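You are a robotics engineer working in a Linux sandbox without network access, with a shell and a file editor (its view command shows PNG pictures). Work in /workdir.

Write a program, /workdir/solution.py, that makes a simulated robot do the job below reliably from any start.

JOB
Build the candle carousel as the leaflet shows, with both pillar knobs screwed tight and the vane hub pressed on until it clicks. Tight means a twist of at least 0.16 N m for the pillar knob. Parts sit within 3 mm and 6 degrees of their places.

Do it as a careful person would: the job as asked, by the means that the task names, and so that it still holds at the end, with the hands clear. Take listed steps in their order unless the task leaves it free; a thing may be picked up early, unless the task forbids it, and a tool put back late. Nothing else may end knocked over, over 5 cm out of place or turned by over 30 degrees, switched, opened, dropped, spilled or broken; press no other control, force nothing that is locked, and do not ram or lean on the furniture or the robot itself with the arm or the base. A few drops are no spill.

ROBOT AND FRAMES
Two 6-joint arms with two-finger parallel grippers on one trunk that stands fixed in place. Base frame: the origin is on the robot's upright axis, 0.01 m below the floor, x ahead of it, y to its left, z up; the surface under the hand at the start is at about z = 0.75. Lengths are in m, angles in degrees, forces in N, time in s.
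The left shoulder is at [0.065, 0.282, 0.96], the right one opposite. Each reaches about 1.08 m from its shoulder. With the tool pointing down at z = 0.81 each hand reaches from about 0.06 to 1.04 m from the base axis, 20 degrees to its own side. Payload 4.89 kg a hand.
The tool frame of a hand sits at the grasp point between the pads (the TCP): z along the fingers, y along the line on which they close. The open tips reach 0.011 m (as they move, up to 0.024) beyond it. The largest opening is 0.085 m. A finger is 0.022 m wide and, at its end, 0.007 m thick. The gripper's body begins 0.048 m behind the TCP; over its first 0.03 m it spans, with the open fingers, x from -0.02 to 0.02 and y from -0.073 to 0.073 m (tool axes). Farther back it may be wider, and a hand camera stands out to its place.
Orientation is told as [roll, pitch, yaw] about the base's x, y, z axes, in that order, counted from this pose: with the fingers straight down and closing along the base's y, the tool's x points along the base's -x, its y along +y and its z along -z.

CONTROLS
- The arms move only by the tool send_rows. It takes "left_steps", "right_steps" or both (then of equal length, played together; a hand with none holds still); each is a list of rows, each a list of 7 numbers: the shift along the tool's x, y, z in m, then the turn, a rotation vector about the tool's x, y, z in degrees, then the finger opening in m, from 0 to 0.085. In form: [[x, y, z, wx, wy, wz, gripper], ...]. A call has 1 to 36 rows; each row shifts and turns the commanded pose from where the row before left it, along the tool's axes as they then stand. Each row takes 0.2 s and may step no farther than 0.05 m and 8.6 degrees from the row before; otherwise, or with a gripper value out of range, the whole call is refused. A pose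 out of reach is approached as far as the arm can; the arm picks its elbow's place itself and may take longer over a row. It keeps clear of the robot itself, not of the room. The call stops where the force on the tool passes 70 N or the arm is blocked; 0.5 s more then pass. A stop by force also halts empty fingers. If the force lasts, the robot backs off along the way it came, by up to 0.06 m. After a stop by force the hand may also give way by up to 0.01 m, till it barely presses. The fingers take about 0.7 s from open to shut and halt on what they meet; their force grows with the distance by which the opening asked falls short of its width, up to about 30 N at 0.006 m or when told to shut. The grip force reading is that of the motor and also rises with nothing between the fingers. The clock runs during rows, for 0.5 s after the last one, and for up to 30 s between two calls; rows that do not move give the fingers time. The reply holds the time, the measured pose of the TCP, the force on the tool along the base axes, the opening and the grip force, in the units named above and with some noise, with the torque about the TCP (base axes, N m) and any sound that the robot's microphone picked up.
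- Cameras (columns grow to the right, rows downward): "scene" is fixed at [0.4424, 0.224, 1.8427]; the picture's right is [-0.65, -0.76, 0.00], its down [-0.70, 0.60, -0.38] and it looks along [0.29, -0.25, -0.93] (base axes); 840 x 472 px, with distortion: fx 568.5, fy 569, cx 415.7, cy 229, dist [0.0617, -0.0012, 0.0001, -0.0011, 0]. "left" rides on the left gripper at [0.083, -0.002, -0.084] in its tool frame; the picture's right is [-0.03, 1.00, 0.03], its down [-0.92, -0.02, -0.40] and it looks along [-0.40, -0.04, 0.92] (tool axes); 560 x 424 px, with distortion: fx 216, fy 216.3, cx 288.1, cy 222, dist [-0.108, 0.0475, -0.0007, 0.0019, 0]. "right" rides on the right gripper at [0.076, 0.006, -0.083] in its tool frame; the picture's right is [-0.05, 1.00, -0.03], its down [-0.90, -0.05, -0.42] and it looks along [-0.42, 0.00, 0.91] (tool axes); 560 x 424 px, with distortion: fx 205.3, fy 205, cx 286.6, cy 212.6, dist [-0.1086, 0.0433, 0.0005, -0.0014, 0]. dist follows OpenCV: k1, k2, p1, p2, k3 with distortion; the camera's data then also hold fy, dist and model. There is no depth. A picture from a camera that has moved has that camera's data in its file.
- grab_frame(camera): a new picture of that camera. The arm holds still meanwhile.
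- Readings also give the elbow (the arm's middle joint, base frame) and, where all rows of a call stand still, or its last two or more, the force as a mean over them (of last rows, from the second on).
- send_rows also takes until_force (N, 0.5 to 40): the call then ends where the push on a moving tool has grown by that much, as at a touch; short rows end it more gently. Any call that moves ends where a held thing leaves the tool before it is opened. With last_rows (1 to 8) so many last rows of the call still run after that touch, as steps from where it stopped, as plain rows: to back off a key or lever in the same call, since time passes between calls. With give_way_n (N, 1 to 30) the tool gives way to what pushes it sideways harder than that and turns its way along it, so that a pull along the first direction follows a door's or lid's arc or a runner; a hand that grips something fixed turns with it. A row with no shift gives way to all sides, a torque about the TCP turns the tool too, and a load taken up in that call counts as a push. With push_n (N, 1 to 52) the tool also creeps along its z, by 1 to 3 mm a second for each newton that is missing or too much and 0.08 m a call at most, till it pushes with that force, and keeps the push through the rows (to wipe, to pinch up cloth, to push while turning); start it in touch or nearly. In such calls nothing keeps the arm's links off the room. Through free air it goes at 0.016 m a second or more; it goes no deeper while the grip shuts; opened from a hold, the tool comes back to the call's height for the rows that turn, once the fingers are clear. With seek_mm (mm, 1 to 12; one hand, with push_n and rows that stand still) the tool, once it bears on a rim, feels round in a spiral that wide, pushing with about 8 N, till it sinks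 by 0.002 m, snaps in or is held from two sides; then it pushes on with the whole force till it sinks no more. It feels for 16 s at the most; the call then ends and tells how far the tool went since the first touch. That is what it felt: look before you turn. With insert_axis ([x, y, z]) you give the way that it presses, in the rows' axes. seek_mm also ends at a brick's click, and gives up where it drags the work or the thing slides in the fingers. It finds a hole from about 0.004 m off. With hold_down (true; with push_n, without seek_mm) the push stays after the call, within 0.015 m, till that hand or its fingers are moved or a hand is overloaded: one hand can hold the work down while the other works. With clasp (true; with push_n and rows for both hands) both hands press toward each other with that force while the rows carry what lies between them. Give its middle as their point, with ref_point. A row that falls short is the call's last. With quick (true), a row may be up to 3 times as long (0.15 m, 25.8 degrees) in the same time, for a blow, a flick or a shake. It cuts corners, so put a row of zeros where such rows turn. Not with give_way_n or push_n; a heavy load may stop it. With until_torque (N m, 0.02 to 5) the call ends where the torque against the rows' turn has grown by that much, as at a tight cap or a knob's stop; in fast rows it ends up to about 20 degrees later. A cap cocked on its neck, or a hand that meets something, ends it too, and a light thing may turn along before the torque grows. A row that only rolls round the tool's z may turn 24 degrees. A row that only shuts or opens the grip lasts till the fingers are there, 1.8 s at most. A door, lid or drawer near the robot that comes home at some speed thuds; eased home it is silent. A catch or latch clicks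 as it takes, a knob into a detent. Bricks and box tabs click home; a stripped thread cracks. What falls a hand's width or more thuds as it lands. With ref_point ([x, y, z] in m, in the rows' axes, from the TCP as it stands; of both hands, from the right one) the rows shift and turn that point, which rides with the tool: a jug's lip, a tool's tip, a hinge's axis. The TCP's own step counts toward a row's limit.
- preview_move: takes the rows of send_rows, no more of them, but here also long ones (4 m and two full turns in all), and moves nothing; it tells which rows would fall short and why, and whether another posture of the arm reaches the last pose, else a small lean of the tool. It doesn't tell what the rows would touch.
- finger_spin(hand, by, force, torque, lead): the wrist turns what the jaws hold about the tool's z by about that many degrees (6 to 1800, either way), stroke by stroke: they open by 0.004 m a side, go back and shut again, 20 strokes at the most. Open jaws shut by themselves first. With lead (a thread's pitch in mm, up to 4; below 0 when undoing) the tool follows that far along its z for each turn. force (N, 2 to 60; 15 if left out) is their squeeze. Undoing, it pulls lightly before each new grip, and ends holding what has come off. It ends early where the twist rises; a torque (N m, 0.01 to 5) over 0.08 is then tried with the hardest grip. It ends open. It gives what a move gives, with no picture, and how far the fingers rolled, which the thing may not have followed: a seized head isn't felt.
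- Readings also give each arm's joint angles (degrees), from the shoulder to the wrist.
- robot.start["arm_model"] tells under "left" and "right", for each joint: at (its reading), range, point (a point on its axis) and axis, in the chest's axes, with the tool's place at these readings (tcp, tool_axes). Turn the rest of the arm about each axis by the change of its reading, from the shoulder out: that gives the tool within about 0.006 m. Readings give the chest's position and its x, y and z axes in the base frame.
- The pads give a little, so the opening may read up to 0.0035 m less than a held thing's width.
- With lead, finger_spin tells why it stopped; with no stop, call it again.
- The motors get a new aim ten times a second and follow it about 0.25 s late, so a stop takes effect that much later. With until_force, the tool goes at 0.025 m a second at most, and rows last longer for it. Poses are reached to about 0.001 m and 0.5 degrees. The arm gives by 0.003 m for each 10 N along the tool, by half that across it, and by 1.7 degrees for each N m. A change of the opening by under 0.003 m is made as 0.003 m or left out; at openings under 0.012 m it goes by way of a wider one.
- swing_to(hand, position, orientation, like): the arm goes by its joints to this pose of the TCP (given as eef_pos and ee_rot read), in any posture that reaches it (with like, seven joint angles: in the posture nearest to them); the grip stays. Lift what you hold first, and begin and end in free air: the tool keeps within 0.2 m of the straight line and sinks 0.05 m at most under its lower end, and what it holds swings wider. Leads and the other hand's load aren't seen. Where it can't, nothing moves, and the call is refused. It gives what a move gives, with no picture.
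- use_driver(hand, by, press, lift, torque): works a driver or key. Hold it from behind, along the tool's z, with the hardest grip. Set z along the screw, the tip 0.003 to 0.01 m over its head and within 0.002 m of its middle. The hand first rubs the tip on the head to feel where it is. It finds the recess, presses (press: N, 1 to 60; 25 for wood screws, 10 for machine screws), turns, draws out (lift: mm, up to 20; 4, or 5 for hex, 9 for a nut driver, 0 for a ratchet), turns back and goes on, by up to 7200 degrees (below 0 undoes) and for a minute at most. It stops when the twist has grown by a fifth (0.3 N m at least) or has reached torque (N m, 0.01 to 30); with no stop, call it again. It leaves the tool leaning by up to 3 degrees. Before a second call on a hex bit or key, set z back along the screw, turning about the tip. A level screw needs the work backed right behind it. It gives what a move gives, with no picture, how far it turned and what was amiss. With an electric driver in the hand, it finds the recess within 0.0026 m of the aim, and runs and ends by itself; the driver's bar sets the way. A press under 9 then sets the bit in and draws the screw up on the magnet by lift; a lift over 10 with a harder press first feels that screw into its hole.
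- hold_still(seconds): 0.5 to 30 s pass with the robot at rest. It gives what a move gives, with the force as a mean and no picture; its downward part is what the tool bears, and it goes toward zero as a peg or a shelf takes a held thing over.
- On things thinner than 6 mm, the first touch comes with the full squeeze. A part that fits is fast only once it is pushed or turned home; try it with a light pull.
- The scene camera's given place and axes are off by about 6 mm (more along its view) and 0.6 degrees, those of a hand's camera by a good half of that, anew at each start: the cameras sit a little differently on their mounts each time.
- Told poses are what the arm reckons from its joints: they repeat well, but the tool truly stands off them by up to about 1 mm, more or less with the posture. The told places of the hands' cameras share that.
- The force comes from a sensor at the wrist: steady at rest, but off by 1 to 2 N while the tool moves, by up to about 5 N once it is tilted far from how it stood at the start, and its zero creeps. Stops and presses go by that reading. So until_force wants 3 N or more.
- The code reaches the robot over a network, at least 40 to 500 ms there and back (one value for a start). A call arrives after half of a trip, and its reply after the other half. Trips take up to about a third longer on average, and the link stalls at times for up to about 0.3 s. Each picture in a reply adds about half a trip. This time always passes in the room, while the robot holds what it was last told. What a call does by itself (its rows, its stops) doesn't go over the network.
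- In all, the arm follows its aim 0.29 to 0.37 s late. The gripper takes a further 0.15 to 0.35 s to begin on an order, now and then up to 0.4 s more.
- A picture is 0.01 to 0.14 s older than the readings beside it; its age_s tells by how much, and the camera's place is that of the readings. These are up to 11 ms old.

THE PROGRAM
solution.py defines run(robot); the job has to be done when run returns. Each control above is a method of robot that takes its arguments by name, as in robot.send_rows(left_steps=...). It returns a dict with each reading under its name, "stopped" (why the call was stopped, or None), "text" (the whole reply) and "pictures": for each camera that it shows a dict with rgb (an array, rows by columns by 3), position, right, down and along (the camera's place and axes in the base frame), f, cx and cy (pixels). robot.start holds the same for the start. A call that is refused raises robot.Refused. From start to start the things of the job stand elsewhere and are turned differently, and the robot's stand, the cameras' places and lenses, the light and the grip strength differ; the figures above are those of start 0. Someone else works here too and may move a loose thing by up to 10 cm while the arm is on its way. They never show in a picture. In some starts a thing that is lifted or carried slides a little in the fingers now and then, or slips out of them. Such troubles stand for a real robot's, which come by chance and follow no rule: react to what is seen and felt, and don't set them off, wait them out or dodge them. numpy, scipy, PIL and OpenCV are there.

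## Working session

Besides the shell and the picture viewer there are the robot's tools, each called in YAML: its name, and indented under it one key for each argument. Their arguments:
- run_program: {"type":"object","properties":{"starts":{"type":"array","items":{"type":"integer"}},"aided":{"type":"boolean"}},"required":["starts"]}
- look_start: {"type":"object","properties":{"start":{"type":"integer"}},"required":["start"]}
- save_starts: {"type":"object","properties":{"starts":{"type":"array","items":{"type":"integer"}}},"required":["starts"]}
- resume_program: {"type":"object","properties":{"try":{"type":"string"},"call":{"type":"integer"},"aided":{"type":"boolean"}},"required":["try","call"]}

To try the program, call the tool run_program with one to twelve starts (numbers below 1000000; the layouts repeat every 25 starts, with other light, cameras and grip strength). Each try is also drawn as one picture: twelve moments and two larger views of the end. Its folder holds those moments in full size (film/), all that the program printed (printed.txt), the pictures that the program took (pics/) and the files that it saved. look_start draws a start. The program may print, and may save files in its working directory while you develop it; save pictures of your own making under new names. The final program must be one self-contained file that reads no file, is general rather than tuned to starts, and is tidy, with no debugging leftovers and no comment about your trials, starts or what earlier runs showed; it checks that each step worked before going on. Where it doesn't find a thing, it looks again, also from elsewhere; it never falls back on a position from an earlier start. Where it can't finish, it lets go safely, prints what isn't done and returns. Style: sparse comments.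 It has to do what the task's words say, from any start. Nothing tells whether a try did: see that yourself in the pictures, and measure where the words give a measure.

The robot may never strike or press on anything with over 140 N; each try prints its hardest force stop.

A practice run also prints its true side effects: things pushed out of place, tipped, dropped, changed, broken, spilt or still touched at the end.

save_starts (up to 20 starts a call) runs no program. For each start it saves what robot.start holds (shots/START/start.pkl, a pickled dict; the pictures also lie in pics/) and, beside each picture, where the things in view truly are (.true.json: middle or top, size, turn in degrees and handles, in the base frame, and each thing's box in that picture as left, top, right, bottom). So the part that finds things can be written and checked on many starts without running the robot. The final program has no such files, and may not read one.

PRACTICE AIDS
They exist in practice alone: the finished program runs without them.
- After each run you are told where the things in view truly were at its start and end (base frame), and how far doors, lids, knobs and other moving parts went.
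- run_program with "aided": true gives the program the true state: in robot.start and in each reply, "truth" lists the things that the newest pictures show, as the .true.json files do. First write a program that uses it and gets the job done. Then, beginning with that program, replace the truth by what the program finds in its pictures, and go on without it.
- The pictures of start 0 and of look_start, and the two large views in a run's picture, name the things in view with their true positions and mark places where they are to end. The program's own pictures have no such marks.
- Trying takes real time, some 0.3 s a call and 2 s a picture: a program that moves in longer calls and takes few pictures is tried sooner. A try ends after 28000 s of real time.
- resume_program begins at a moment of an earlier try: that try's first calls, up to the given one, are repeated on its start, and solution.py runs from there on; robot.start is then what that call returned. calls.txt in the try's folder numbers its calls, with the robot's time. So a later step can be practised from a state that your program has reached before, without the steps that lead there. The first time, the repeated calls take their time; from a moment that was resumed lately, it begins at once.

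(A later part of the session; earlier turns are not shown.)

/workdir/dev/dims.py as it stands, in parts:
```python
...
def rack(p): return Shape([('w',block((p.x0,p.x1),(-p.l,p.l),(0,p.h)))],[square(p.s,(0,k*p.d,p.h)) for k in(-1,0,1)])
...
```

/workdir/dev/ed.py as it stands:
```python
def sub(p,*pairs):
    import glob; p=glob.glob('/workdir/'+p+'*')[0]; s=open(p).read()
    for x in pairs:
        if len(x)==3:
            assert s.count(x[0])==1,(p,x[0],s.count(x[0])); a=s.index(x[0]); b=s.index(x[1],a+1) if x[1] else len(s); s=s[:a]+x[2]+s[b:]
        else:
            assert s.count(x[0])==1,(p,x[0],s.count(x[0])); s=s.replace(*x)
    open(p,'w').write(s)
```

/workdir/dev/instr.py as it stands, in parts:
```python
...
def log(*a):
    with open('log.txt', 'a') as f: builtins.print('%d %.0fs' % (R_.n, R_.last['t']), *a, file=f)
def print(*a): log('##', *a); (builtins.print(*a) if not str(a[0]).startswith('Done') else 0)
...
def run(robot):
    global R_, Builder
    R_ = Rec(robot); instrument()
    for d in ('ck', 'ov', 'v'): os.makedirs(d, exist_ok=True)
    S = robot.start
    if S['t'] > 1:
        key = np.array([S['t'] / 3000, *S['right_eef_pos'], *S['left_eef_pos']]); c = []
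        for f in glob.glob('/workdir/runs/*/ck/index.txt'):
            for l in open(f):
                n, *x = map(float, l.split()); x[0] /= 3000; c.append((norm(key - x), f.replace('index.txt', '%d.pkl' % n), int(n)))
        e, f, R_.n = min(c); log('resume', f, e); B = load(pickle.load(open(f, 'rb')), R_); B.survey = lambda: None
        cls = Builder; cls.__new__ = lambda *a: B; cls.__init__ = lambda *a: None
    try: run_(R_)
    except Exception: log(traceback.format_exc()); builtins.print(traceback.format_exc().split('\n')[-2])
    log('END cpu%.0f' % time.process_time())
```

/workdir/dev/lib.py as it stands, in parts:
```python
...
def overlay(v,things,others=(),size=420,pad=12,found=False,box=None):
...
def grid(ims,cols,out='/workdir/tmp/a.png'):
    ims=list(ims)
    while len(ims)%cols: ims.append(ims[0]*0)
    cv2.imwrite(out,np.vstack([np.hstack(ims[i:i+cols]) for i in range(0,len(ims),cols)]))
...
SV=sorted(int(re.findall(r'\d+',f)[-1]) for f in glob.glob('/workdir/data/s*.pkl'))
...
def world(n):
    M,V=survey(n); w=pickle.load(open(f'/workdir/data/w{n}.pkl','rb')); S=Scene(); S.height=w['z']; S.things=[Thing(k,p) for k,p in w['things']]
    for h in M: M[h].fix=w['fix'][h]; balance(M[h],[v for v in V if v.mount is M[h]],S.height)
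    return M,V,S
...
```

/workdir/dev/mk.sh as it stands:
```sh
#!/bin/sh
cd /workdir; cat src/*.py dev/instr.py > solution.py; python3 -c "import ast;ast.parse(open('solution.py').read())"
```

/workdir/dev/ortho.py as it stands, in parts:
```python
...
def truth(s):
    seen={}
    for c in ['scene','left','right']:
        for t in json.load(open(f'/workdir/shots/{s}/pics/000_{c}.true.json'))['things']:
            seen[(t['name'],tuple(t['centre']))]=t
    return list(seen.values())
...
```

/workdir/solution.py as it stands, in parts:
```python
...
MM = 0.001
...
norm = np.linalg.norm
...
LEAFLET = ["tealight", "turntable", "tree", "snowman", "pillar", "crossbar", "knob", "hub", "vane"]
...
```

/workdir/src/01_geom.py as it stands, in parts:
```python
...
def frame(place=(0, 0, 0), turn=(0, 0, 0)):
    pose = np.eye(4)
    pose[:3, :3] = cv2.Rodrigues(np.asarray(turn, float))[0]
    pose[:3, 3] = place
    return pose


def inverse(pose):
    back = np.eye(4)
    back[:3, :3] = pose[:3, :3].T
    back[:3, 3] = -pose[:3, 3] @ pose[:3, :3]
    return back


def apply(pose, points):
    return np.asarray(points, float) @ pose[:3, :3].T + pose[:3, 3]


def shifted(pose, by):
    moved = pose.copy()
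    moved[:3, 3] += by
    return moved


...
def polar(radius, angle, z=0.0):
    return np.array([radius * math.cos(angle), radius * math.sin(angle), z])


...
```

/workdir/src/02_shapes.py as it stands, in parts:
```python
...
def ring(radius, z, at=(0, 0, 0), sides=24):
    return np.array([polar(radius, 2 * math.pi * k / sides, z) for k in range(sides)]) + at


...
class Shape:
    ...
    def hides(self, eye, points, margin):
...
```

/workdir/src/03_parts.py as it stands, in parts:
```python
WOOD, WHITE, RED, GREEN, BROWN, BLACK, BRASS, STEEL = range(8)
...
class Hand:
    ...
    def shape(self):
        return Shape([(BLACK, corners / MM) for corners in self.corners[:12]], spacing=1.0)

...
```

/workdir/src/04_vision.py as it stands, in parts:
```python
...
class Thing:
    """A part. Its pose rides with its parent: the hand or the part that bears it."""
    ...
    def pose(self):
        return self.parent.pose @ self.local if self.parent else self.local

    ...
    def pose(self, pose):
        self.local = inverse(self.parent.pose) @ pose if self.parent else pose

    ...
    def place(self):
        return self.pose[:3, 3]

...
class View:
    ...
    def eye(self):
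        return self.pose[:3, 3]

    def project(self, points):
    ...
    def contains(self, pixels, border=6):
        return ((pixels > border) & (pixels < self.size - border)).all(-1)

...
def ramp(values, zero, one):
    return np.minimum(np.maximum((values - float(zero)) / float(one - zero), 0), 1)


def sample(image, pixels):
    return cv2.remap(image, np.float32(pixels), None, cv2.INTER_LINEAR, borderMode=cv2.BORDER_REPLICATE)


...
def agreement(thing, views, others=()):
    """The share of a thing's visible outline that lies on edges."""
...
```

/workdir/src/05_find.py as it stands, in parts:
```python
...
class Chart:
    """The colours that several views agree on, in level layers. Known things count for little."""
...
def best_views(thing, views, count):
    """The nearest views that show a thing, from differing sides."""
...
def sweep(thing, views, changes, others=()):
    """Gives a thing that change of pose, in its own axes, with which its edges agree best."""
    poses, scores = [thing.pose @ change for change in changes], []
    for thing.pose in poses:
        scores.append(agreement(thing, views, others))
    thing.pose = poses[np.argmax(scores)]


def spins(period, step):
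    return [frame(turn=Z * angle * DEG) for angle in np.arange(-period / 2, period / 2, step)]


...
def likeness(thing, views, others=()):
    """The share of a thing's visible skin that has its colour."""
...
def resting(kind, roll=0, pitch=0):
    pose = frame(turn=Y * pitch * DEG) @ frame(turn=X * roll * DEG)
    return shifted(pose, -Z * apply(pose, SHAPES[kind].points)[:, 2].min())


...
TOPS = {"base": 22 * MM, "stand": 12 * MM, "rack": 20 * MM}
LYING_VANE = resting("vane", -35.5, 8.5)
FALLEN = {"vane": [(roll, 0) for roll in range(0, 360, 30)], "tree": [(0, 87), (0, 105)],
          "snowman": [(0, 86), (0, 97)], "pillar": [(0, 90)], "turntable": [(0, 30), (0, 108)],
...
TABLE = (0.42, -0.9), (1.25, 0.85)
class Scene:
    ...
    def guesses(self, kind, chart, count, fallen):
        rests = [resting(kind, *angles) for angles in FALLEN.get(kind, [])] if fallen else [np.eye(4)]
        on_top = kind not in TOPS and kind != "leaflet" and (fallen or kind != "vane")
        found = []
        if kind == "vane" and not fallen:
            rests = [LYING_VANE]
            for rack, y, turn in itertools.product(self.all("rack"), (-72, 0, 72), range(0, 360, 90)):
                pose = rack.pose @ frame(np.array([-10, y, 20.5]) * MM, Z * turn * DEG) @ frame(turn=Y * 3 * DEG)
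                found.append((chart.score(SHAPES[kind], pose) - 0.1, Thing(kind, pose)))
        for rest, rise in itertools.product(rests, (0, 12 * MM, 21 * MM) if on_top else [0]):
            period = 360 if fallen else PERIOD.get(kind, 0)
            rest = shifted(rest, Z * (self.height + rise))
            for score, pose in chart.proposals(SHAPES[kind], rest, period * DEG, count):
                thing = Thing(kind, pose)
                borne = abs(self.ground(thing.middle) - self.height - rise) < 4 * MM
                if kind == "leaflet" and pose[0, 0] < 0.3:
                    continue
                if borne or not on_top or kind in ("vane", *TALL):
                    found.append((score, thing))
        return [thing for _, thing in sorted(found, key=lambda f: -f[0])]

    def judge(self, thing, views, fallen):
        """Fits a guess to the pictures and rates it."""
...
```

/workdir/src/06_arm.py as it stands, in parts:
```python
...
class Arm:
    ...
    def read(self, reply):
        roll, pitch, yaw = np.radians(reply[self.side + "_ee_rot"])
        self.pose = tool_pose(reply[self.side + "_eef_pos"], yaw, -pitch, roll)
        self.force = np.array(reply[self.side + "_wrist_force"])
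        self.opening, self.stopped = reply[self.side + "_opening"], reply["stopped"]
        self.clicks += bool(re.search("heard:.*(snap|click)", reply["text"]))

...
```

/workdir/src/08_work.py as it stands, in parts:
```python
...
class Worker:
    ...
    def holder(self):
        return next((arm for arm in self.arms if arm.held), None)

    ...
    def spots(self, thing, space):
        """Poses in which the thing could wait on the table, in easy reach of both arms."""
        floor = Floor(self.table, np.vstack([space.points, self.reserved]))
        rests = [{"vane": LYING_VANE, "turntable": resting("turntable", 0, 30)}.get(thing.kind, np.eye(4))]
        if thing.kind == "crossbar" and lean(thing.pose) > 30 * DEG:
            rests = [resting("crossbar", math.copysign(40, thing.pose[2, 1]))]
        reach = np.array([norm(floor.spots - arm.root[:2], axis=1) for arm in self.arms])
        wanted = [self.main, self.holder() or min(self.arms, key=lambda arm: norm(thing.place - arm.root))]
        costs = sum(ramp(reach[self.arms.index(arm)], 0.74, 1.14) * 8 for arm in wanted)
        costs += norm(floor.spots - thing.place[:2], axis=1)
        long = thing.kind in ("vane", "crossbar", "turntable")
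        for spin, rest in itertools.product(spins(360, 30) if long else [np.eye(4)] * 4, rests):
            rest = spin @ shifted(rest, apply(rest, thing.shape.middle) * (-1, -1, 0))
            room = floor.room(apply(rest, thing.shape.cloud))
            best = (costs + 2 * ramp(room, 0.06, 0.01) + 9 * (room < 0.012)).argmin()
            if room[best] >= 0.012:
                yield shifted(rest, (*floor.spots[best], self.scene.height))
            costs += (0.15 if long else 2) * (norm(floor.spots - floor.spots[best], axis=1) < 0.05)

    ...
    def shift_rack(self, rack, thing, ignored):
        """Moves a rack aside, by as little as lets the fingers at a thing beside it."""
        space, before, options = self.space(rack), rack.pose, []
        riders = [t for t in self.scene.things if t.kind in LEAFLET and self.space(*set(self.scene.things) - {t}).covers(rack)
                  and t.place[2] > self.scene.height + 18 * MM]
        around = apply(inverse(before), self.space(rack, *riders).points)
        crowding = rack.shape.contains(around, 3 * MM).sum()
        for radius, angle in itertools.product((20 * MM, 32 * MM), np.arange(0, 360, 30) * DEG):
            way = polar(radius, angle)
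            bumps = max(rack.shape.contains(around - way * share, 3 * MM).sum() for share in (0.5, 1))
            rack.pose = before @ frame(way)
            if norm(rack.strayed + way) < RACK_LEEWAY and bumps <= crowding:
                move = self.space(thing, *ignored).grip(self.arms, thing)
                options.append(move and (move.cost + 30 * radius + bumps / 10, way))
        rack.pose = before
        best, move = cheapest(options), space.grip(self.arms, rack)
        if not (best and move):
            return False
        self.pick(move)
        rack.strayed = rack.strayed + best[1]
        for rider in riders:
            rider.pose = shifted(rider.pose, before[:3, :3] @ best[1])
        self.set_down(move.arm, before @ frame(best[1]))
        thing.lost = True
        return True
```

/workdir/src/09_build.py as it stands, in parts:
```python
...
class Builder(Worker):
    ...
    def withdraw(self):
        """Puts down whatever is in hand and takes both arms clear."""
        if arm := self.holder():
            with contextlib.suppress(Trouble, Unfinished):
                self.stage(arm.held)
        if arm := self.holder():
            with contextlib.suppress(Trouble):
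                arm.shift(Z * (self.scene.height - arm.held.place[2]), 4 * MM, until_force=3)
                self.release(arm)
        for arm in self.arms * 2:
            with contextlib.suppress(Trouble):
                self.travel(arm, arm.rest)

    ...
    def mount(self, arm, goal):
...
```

View /workdir/tmp/a.png

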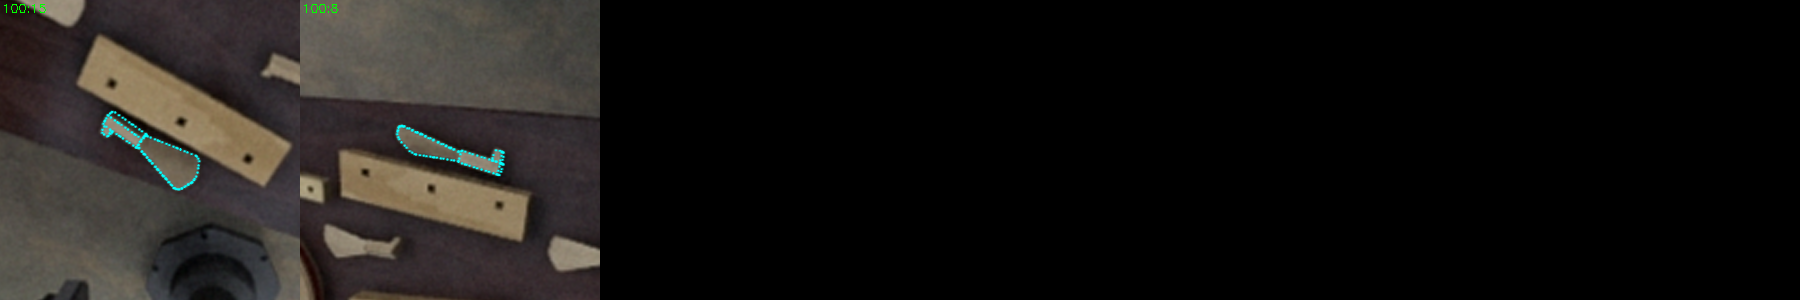

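```bash
cd /workdir/dev && python3 - <<'E'
from ed import sub
sub('src/05',('''LYING_VANE = resting("vane", -35.5, 8.5)
''','''LYING = {"vane": [resting("vane", -35.5, 8.5), resting("vane", -75, -5.5)], "turntable": [resting("turntable", 0, 30)]}
'''),('rests = [LYING_VANE]','rests = LYING[kind]'))
sub('src/08',('''        rests = [{"vane": LYING_VANE, "turntable": resting("turntable", 0, 30)}.get(thing.kind, np.eye(4))]
''','''        rests = LYING.get(thing.kind, [np.eye(4)])
'''),('''        riders = [t for t in self.scene.things if t.kind in LEAFLET and self''','''        around = apply''','''        riders = [t for t in self.scene.things if t.kind in LEAFLET and t.place[2] > rack.place[2] + 18 * MM
                  and rack.shape.contains(apply(inverse(before), [t.place - Z * 12 * MM]))[0]]
'''))
sub('src/09',('''        if arm := self.holder():
            with contextlib.suppress(Trouble, Unfinished):
''','''        failures = Trouble, Unfinished, self.robot.Refused
        if arm := self.holder():
            with contextlib.suppress(*failures):
'''),('''            with contextlib.suppress(Trouble):
                arm.shift''','''            with contextlib.suppress(*failures):
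                arm.shift'''),('''            with contextlib.suppress(Trouble):
                self.travel''','''            with contextlib.suppress(*failures):
                self.travel'''))
sub('dev/instr',("log('END cpu%.0f' % time.process_time())","import resource; log('END cpu%.0f mem%.0f' % (time.process_time(), resource.getrusage(0).ru_maxrss / 1e3))"))
E
python3 tplan.py 100 101; time python3 tsurvey.py; sh mk.sh
```

```text
100 OK cpu54 t1144 p181 basR0/0.1v(1cm) teaR0/0.9 teaL0/0.8 teaR25/2.0 teaR0/1.4 turR0/0.0 TW60 treR25/1.8 TW120 treR25/1.9 TW120 snoR25/0.7 pilR35/1.6 pilR35/1.5 croR0/3.7 knoR0/0.9 knoR0/1.2 hubR0/0.6 vanL41/3.5 vanL49/2.8 vanL35/2.8 vanL3/2.4 vanL38/5.0 vanL23/6.3v vanL19/3.9v vanR36/3.4 
101 OK cpu56 t1185 p181 basR12/0.2v(7cm) teaR0/0.9 teaR0/0.9 teaR0/1.7 teaR0/1.7 turR12/0.1 TW60 treR25/2.1 TW120 treR25/1.9 TW120 snoR25/0.8 pilR35/1.5 pilR35/1.5 croR12/1.9 knoR0/1.0 knoR0/1.0 hubR0/0.5 vanR10/2.0 vanR9/2.2 vanR40/2.2 vanL48/3.3 vanR33/3.4 racR12/0.4v(2cm) vanL13/3.3v vanR48/3.4 
100 10s z=0.7416 bas:71 lea:77 tur:72 pil:59 58 rac:78 72 sta:73 cro:80 tea:76 75 73 70 hub:84 kno:84 80 tre:65 64 sno:56 van:82 80 80 79 78 77[lean76] 
101 11s z=0.7388 bas:68 lea:66 tur:60 pil:55 52 rac:66 57 sta:47 cro:72 tea:67 65 64 63 hub:68 kno:77 73 tre:58 55 sno:55 van:79 77 75 73 72 66 
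102 21s z=0.7360 bas:69 lea:77 tur:65 pil!!MISSING:53 rac:73 72 sta:61 cro:77 tea:72 70 69 65 hub:80 kno:83 82 tre:64 55 sno:59 van:83 83 83 82 79 69[!6mm][lean176] 
103 10s z=0.7382 bas:71 lea:82 tur:66 pil:55 52 rac:80 65 sta:61 cro:78 tea:76 74 72 69 hub:77 kno:78 72 tre:60 58 sno:56 van:88 84 83 81 81 80 
104 25s z=0.7445 bas:73 lea:72 tur:66 pil:47 40 rac:79 74 sta:58 cro:85 tea:71 70 69 67 hub:73 kno:76 72 tre:60 58 sno:61 van:83 82 82 82 75 73[!6mm][lean177] 
105 13s z=0.7347 bas:72 lea:63 tur:72 pil:60 48 rac:73 72 sta:74 cro:80 tea:78 75 69 68 hub:80 kno:85 76 tre:62 62 sno:63 van:87 84 83 81 81[lean57] 80 
106 16s z=0.7472 bas:69 lea:64 tur:66 pil!!MISSING:rac:79 68 sta:61 cro:80 tea:74 70 65 63 hub:70 kno:82 64 tre:61 55 sno:51 van:87 81 76 73[!5mm][lean177] 69 69 
107 10s z=0.7399 bas:71 lea:70 tur:67 pil:54 54 rac:83 77 sta:63 cro:77 tea:67 64 61 51 hub:65 kno:69 63 tre:54[!3mm] 52 sno:61 van:83 82 82 80 78 75 
108 15s z=0.7435 bas:68 lea:68 tur:69 pil!!MISSING:37[!12mm] rac:65 61 sta:66 cro:68 tea:71 67 66 66 hub:75 kno:79 75 tre:62 62 sno:51 van:75 73 73 72 71 69 
109 18s z=0.7385 bas:69 lea:63 tur:63 pil:56 54 rac:61 55 sta:61 cro:73 tea:77 69 69 66 hub:77 kno:79 78 tre:57 54 sno:56 van!!MISSING:72 69 68 61 61 
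110 12s z=0.7475 bas:73 lea:67 tur:72 pil:60 56 rac:67 64 sta:67 cro:76 tea:71 71 68 68 hub:76 kno:87 78 tre:50 46 sno:49 van:75 74 70 69 69 68 
111 12s z=0.7441 bas:71 lea:69 tur:71 pil:55 48 rac:79 79 sta:70 cro:79 tea:78 77 70 67 hub:86 kno:87 86 tre:61 60 sno:58 van:82 82[lean15] 80 80 78 76 
112 10s z=0.7483 bas:69 lea:67 tur:72 pil:57 54 rac:78 75 sta:77 cro:85 tea:74 73 73 72 hub:86 kno:85 65 tre:65 62 sno:53 van:84 83 83 80 80[lean76] 79 
113 10s z=0.7362 bas:70 lea:75 tur:74 pil:61 54 rac:78 70 sta:70 cro:86 tea:73 73 71 69 hub:82 kno:82 79 tre:61 57 sno:63 van:86 83 83 80 79 78 
114 13s z=0.7470 bas:68 lea:70 tur:73 pil!!MISSING:54 rac:78 70 sta:63 cro:79 tea:72 71 69 60 hub:79 kno:81 68 tre:54 54 sno:50 van:80 79 79 75 73 73 
115 12s z=0.7311 bas:70 lea:62 tur:67 pil:57 50 rac:80 73 sta:63 cro:75 tea:69 69 67 67 hub:80 kno:80 76 tre:50 49 sno:47 van:88 84 83 81 81 80 
116 10s z=0.7386 bas:74 lea:69 tur:71 pil:57 56 rac:72 67 sta:77 cro:81 tea:75 75 74 73 hub:85 kno:82 81 tre:62 59 sno:62 van:82 80 79 77 76 76 
117 12s z=0.7362 bas:71 lea:64 tur:69 pil:46 36[!12mm] rac:80 78 sta:68 cro:77 tea:70 69 68 61 hub:73 kno:81 75 tre:62 56 sno:54 van:87 86 82 82 81 75 
118 18s z=0.7335 bas:73 lea:59 tur:60 pil:53 48 rac:76 75 sta:60 cro:80 tea:77 70 70 66 hub:80 kno:76 68 tre:58 54 sno:48 van:86 83 83 81 79 77 
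119 10s z=0.7338 bas:69 lea:67 tur:70 pil:56 52 rac:78 76 sta:56 cro:77 tea:72 71 69 64 hub:82 kno:85 76 tre:56 53 sno:65 van:82 81 81 80 79 79 
120 16s z=0.7305 bas:68 lea:74 tur:68 pil:53 39 rac:80 74 sta:65 cro:72 tea:70 70 68 66 hub:80 kno:79 72 tre:56 45 sno:42 van:88 87 86 85 83 83 
121 23s z=0.7448 bas:68 lea:70 tur:62 pil:48 46 rac:78 76 sta:61 cro:83 tea:69 67 67 63 hub:70 kno:79 73 tre:54 48 sno:44 van:82 81 78 78 73[!7mm][lean177] 70 
122 11s z=0.7383 bas:74 lea:77 tur:70 pil:57 56 rac:76 75 sta:68 cro:81 tea:74 73 71 68 hub:80 kno:83 81 tre:63 61 sno:63 van:85 85 84 82 79 78 
123 20s z=0.7436 bas:71 lea:66 tur:70 pil:51 44 rac:68 51 sta:65 cro:78 tea:68 67 62 62 hub:77 kno:77 73 tre:58 53 sno:52 van:79 75 71[lean7] 70 67 64 
real	3m1.131s
user	5m35.159s
sys	0m5.820s
```

```bash
cd /workdir/dev && cat > t5.py <<'E'
exec(open('lib.py').read())
ims=[]
for n in map(int,sys.argv[1:]):
    M,V,S=world(n); T=truth(n); z0=[t for t in T if t['name']=='carousel base'][0]['foot_top_z'][0]
    S.things=[t for t in S.things if t.kind in('base','leaflet','turntable')]
    ch=Chart(V,*TABLE,S.things); G=S.guesses('pillar',ch,9,False)
    for u in T:
        if u['name']=='pillar':
            p=np.array(u['centre'])-Z*(z0-S.height+.056); t=Thing('pillar',frame(p)); r=S.judge(t,V,False); vs=best_views(t,V,4)
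            near=[(k,round(norm(g.place-p)/MM)) for k,g in enumerate(G) if norm(g.place-p)<.02]
            print(n,round(r,2),'agr',round(agreement(t,vs,S.things),2),'like',round(likeness(t,vs,S.things),2),(t.place-p)/MM,[(k,d,round(S.judge(G[k],V,False),2),round(norm(G[k].place-p)/MM)) for k,d in near])
            ims+=[overlay(v,[t],size=300,pad=15) for v in vs[:3]]
grid(ims,6)
E
python3 t5.py 102 106 108 114
```

```text
102 0.39 agr 0.52 like 0.45 [-0.0631 -0.548   0.    ] [(3, 17, np.float64(0.16), 19)]
102 0.52 agr 0.57 like 0.62 [ 0.1517 -0.8916  0.    ] [(0, 5, np.float64(0.53), 1), (1, 18, np.float64(0.15), 21), (2, 18, np.float64(0.15), 24), (10, 17, np.float64(0.3), 12)]
106 0.38 agr 0.55 like 0.39 [-1.0579 -0.8928  0.    ] [(1, 13, np.float64(0.16), 12), (4, 16, np.float64(0.14), 12), (5, 18, np.float64(0.11), 15)]
106 0.34 agr 0.52 like 0.35 [-0.8851 -0.6904  0.    ] [(0, 5, np.float64(0.34), 1), (2, 17, np.float64(0.17), 10), (3, 17, np.float64(0.15), 13)]
108 0.52 agr 0.58 like 0.59 [-0.4378 -0.5804  0.    ] [(3, 7, np.float64(0.52), 1), (8, 20, np.float64(0.15), 21)]
108 0.5 agr 0.55 like 0.61 [-0.2031 -1.0097  0.    ] [(0, 6, np.float64(0.51), 1), (1, 13, np.float64(0.37), 12)]
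114 0.48 agr 0.59 like 0.52 [-0.0275 -1.4943  0.    ] [(3, 16, np.float64(0.12), 22), (4, 17, np.float64(0.14), 21), (5, 18, np.float64(0.13), 13)]
114 0.54 agr 0.59 like 0.61 [-0.5351 -1.8972  0.    ] [(0, 5, np.float64(0.54), 2), (1, 13, np.float64(0.31), 12), (2, 10, np.float64(0.54), 2)]
```

View /workdir/tmp/a.png

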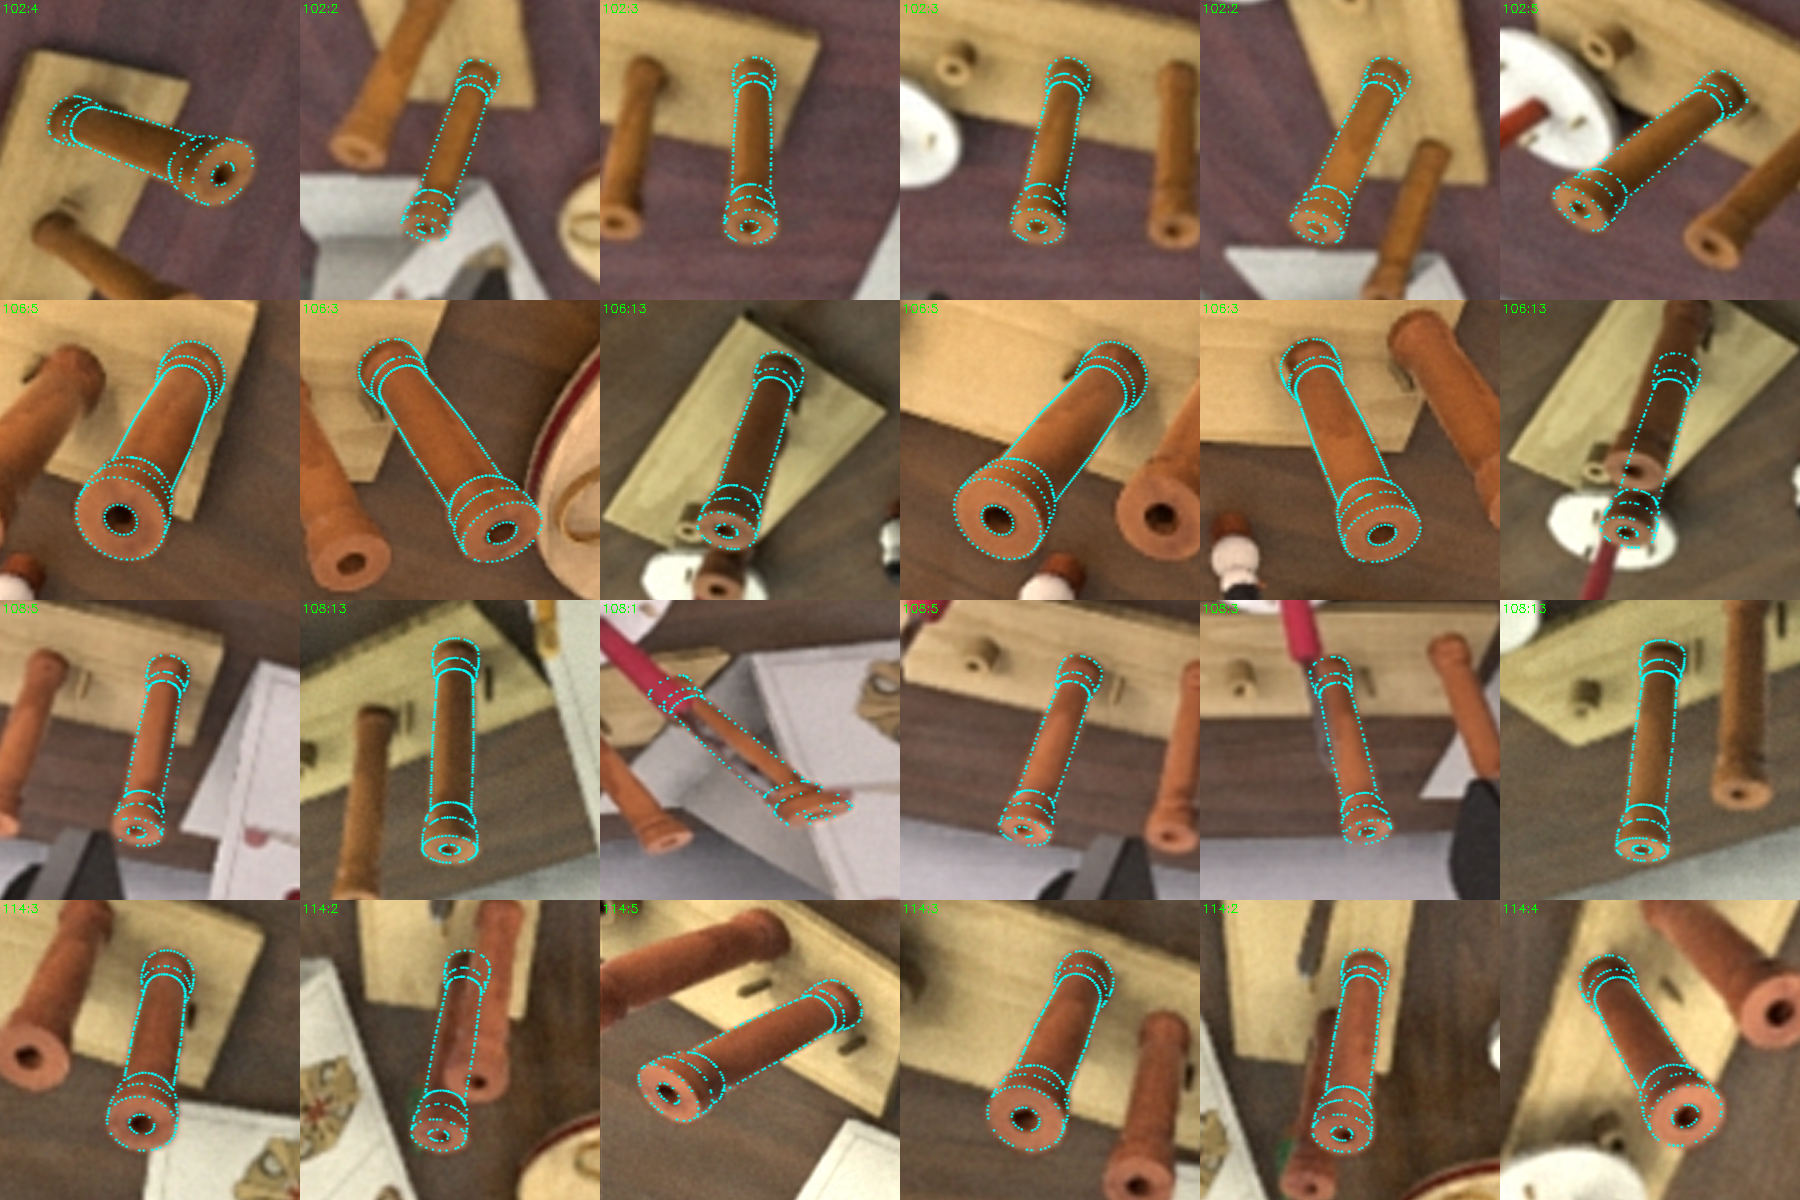

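```bash
cd /workdir/dev && python3 - <<'E'
from ed import sub
sub('src/02',('''        edges = np.array(edges)
''','''        edges = np.array(edges)
        seams = cKDTree(edges[:, :3]).query(edges[:, :3], 2)[0][:, 1] < 1e-7
        edges = edges[~seams]
'''),('''        upward = self.normals @ pose[2, :3] + 0.05 > (np.arange(len(self.skin)) * 0.618034) % 1
        return np.flatnonzero(upward & (self.colours <= BROWN))
''','''        upward = self.normals @ pose[2, :3] + 0.05 > (np.arange(len(self.skin)) * 0.618034) % 1
        chosen = np.flatnonzero(upward & (self.colours <= BROWN))[:400]
        return chosen[~self.hides(pose[2, :3] * 50, self.skin[chosen] + 2 * MM * self.normals[chosen], 0)]
'''))
sub('src/05',('rests = LYING[kind]','rests = LYING[kind][:1]'),('''        if thing.kind == "rack":
            sweep(thing, views, spins(360, 180))
''','''        if thing.kind == "rack":
            sweep(thing, views, spins(360, 180))
        if thing.kind == "vane":
            sweep(thing, views, [np.eye(4), frame(Z * 11.8 * MM, X * math.pi)], self.things)
'''))
E
cat > t6.py <<'E'
exec(open('lib.py').read())
for n in SV:
    M,V,S=world(n); T=truth(n); z0=[t for t in T if t['name']=='carousel base'][0]['foot_top_z'][0]; o=[]
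    for u in T:
        if u['name']=='pillar':
            p=np.array(u['centre'])-Z*(z0-S.height+.056); t=Thing('pillar',frame(p)); pts=apply(t.pose,ring(.008,.112,sides=8))
            for v in best_views(t,V,3):
                r,g,b=np.median((sample(v.rgb,v.project(pts)[None])[0]+2.)/v.mount.white,0); tb=v.mount.table/v.mount.white
                o.append((np.log(r/g),np.log(g/b),r/tb[0],np.log(tb[0]/tb[1]),np.log(tb[1]/tb[2])))
    if o: print(n,np.median(o,0).round(2),np.min(o,0)[:3].round(2),np.max(o,0)[:3].round(2))
E
python3 t6.py; python3 tsurvey.py | sed -E 's/z=.* tur:/tur:/; s/rac:.*hub:/hub:/'
```

```text
100 [0.4  0.49 1.99 0.3  0.06] [0.29 0.28 1.84] [0.46 0.67 2.16]
101 [0.4  0.42 2.25 0.25 0.07] [0.32 0.38 2.06] [0.42 0.49 2.58]
102 [0.35 0.41 1.64 0.29 0.  ] [0.28 0.31 1.49] [0.38 0.46 1.76]
103 [0.42 0.23 1.85 0.23 0.05] [0.36 0.16 1.61] [0.44 0.23 2.05]
104 [ 0.37  0.18  1.84  0.32 -0.03] [0.35 0.15 1.61] [0.4  0.25 2.02]
105 [0.42 0.34 1.67 0.25 0.46] [0.37 0.25 1.6 ] [0.44 0.38 1.76]
106 [0.37 0.33 1.37 0.23 0.22] [0.3  0.21 1.27] [0.39 0.37 1.47]
107 [0.43 0.31 1.82 0.35 0.08] [0.41 0.28 1.78] [0.49 0.42 1.94]
108 [0.32 0.24 1.96 0.23 0.17] [0.28 0.17 1.82] [0.38 0.26 2.1 ]
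109 [0.56 0.21 2.21 0.37 0.2 ] [0.53 0.18 1.74] [0.59 0.24 2.72]
110 [0.35 0.57 2.35 0.21 0.06] [0.33 0.53 2.21] [0.43 0.89 2.82]
111 [0.37 0.32 1.85 0.3  0.3 ] [0.34 0.27 1.59] [0.44 0.44 2.01]
112 [0.4  0.25 2.07 0.3  0.16] [0.37 0.22 1.76] [0.45 0.39 2.23]
113 [0.38 0.32 1.95 0.27 0.06] [0.35 0.31 1.65] [0.49 0.53 2.06]
114 [0.44 0.21 1.66 0.19 0.17] [0.4  0.18 1.51] [0.46 0.24 1.96]
115 [0.42 0.3  1.72 0.19 0.29] [0.38 0.28 1.53] [0.47 0.33 2.01]
116 [0.42 0.39 1.76 0.3  0.31] [0.4  0.37 1.6 ] [0.48 0.47 1.93]
117 [0.37 0.28 1.76 0.24 0.25] [0.35 0.26 1.64] [0.39 0.32 1.94]
118 [0.31 0.3  1.93 0.25 0.36] [0.23 0.24 1.79] [0.35 0.37 2.05]
119 [0.43 0.35 2.14 0.22 0.25] [0.41 0.3  1.95] [0.5  0.47 2.58]
120 [0.39 0.3  1.64 0.2  0.18] [0.34 0.27 1.51] [0.4  0.34 1.71]
121 [0.4  0.31 1.63 0.27 0.05] [0.37 0.27 1.4 ] [0.46 0.41 1.77]
122 [0.37 0.39 2.25 0.2  0.04] [0.33 0.32 1.86] [0.38 0.43 2.43]
123 [0.36 0.44 1.99 0.24 0.19] [0.33 0.38 1.68] [0.44 0.6  2.24]
100 11s tur:72 pil:66 63 hub:84 kno:84 80 tre:65 65 sno:67 van:82 80 80 79 78 78[lean75] 
101 11s tur:60 pil:63 62 hub:68 kno:78 74 tre:57 54 sno:55 van:79 77 75 73 72 66 
102 11s tur:65 pil:72 54 hub:80 kno:82 82 tre:63 55 sno:63 van:83 83 83 82 80 77 
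103 10s tur:66 pil:69 55 hub:77 kno:79 75 tre:60 58 sno:62 van:88 84 83 81 81 81 
104 11s tur:66 pil:59 50 hub:73 kno:76 72 tre:60 58 sno:65 van:83 82 82 82 81 75 
105 11s tur:73 pil:72 62 hub:81 kno:87 76 tre:63 62 sno:66 van:87 84 83 81[lean56] 81 80 
106 12s tur:66 pil!!MISSING:36 hub:70 kno:83 64 tre:61 55 sno:56 van:87 81 81 76 69 69 
107 10s tur:67 pil:58 56 hub:65 kno:68 63 tre:53[!3mm] 52 sno:67 van:83 82 82 80 78 76 
108 11s tur:69 pil:63 61 hub:75 kno:79 77 tre:63 62 sno:59 van:75 74 73 72 71 70 
109 19s tur:63 pil:66 62 hub:78 kno:79 79 tre:58 55 sno:56 van:72 69 68 62 62 61 
110 12s tur:72 pil:63 62 hub:75 kno:88 78 tre:51 46 sno:58 van:75 75 70 70 68 68 
111 11s tur:71 pil:65 59 hub:86 kno:88 85 tre:61 61 sno:69 van:82 82[lean16] 81 80 78 76 
112 11s tur:71 pil:65 59 hub:86 kno:85 65 tre:65 62 sno:63 van:84 83 83 80 79 79[lean75] 
113 10s tur:74 pil:72 64 hub:82 kno:81 79 tre:60 57 sno:66 van:86 83 83 80 78 78 
114 11s tur:73 pil:69 56 hub:79 kno:81 67 tre:59 54 sno:56 van:80 79 79 75 74 73 
115 10s tur:67 pil:68 63 hub:80 kno:81 76 tre:50 49 sno:53 van:88 85 83 81 81 80 
116 10s tur:71 pil:70 65 hub:85 kno:82 81 tre:62 59 sno:71 van:82 81 79 77 76 75 
117 10s tur:69 pil:69 58 hub:74 kno:81 75 tre:62 56 sno:58 van:87 86 82 82 81 75 
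118 12s tur:60 pil:68 62 hub:80 kno:76 67 tre:58 54 sno:56 van:86 83 83 81 79 77 
119 10s tur:70 pil:59 57 hub:82 kno:86 75 tre:56 53 sno:66 van:82 81 81 79 79 78 
120 14s tur:67 pil:68 53 hub:82 kno:81 75 tre:59 46 sno:48 van:87 86 85 83 81 81 
121 13s tur:62 pil:61 57 hub:70 kno:79 72 tre:54 48 sno:48 van:82 81 81 78 78 70 
122 10s tur:70 pil:68 66 hub:80 kno:82 81 tre:63 61 sno:62 van:85 85 84 82 79 78 
123 17s tur:70 pil:58 51 hub:77 kno:78 73 tre:58 53 sno:58 van:79 74 72[lean7] 70 67 64 
```

```bash
cd /workdir/dev && python3 - <<'E'
from ed import sub
sub('src/04',('ramp(r / table[0], 1.1, 1.5)','ramp(r / table[0], 1.0, 1.4)'))
E
python3 tsurvey.py | sed -E 's/z=.* tur:/tur:/; s/rac:.*tre:/tre:/; s/van:.*//' | paste - - ; python3 t5.py 106; sh mk.sh
```

```text
100 12s tur:72 pil:66 63 tre:65 65 sno:67 	101 11s tur:60 pil:63 62 tre:57 54 sno:55 
102 11s tur:65 pil:73 58 tre:63 55 sno:63 	103 10s tur:66 pil:69 59 tre:60 58 sno:62 
104 12s tur:66 pil:61 53 tre:60 58 sno:65 	105 11s tur:73 pil:72 66 tre:63 62 sno:66 
106 13s tur:66 pil!!MISSING:42 tre:61 55 sno:56 	107 11s tur:67 pil:58 56 tre:53[!3mm] 52 sno:67 
108 11s tur:69 pil:65 63 tre:63 62 sno:59 	109 20s tur:63 pil:66 63 tre:58 55 sno:56 
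110 12s tur:72 pil:63 62 tre:51 46 sno:58 	111 11s tur:71 pil:65 62 tre:61 61 sno:69 
112 11s tur:71 pil:65 59 tre:65 62 sno:63 	113 11s tur:74 pil:72 64 tre:60 57 sno:66 
114 11s tur:73 pil:70 59 tre:59 54 sno:56 	115 11s tur:67 pil:68 63 tre:50 49 sno:53 
116 10s tur:71 pil:70 65 tre:62 59 sno:71 	117 10s tur:69 pil:69 61 tre:62 56 sno:58 
118 13s tur:60 pil:70 66 tre:58 54 sno:56 	119 10s tur:70 pil:59 57 tre:56 53 sno:66 
120 14s tur:67 pil:68 57 tre:59 46 sno:48 	121 13s tur:62 pil:61 61 tre:54 48 sno:48 
122 10s tur:70 pil:68 66 tre:63 61 sno:62 	123 18s tur:70 pil:58 51 tre:58 53 sno:58 
106 0.57 agr 0.64 like 0.59 [-1.1121 -0.8894  0.    ] [(0, 9, np.float64(0.49), 1), (2, 13, np.float64(0.25), 12), (4, 16, np.float64(0.18), 12)]
106 0.49 agr 0.6 like 0.52 [-0.8626 -0.6066  0.    ] [(1, 8, np.float64(0.49), 1), (3, 14, np.float64(0.49), 1), (5, 17, np.float64(0.2), 10)]
```

```bash
cd /workdir/dev && python3 - <<'E'
from ed import sub
sub('src/05',('''            for thing in [Thing(kind, pose) for pose in hints] + self.guesses(kind, chart, count + 7, fallen)[:24]:
''','''            poses = [*hints] + [guess.pose for guess in self.guesses(kind, chart, count + 7, fallen)[:24]]
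            poses += [shifted(pose, polar(7 * MM, k * math.pi / 2)) for pose in poses[:count + 2] for k in range(4)]
            for thing in (Thing(kind, pose) for pose in poses):
'''))
E
python3 tsurvey.py 106 109 110 120 121 123; sh mk.sh
```

```text
106 14s z=0.7472 bas:69 lea:64 tur:66 pil:42 42 rac:80 68 sta:65 cro:80 tea:74 69 64 63 hub:70 kno:83 64 tre:61 55 sno:56 van:87 81 81 76 69 69 
109 20s z=0.7385 bas:69 lea:62 tur:63 pil:66 63 rac:61 55 sta:61 cro:73 tea:77 69 69 66 hub:78 kno:79 79 tre:58 55 sno:56 van:72 69 68 63 62 61 
110 12s z=0.7478 bas:73 lea:69 tur:72 pil:63 62 rac:66 64 sta:66 cro:76 tea:71 71 68 67 hub:75 kno:88 78 tre:51 46 sno:58 van:75 75 70 70 68 68 
120 15s z=0.7305 bas:66 lea:70 tur:67 pil:68 57 rac:79 73 sta:68 cro:72 tea:72 71 69 66 hub:82 kno:81 75 tre:59 47 sno:48 van:87 86 85 83 81 81 
121 14s z=0.7448 bas:68 lea:70 tur:62 pil:61 61 rac:78 76 sta:61 cro:83 tea:69 67 67 63 hub:70 kno:79 72 tre:54 48 sno:48 van:82 81 81 78 78 70 
123 16s z=0.7436 bas:71 lea:70 tur:70 pil:58 51 rac:68 51 sta:65 cro:78 tea:68 67 62 62 hub:77 kno:78 73 tre:58 53 sno:58 van:79 74 72[lean7] 70 67 64 
```

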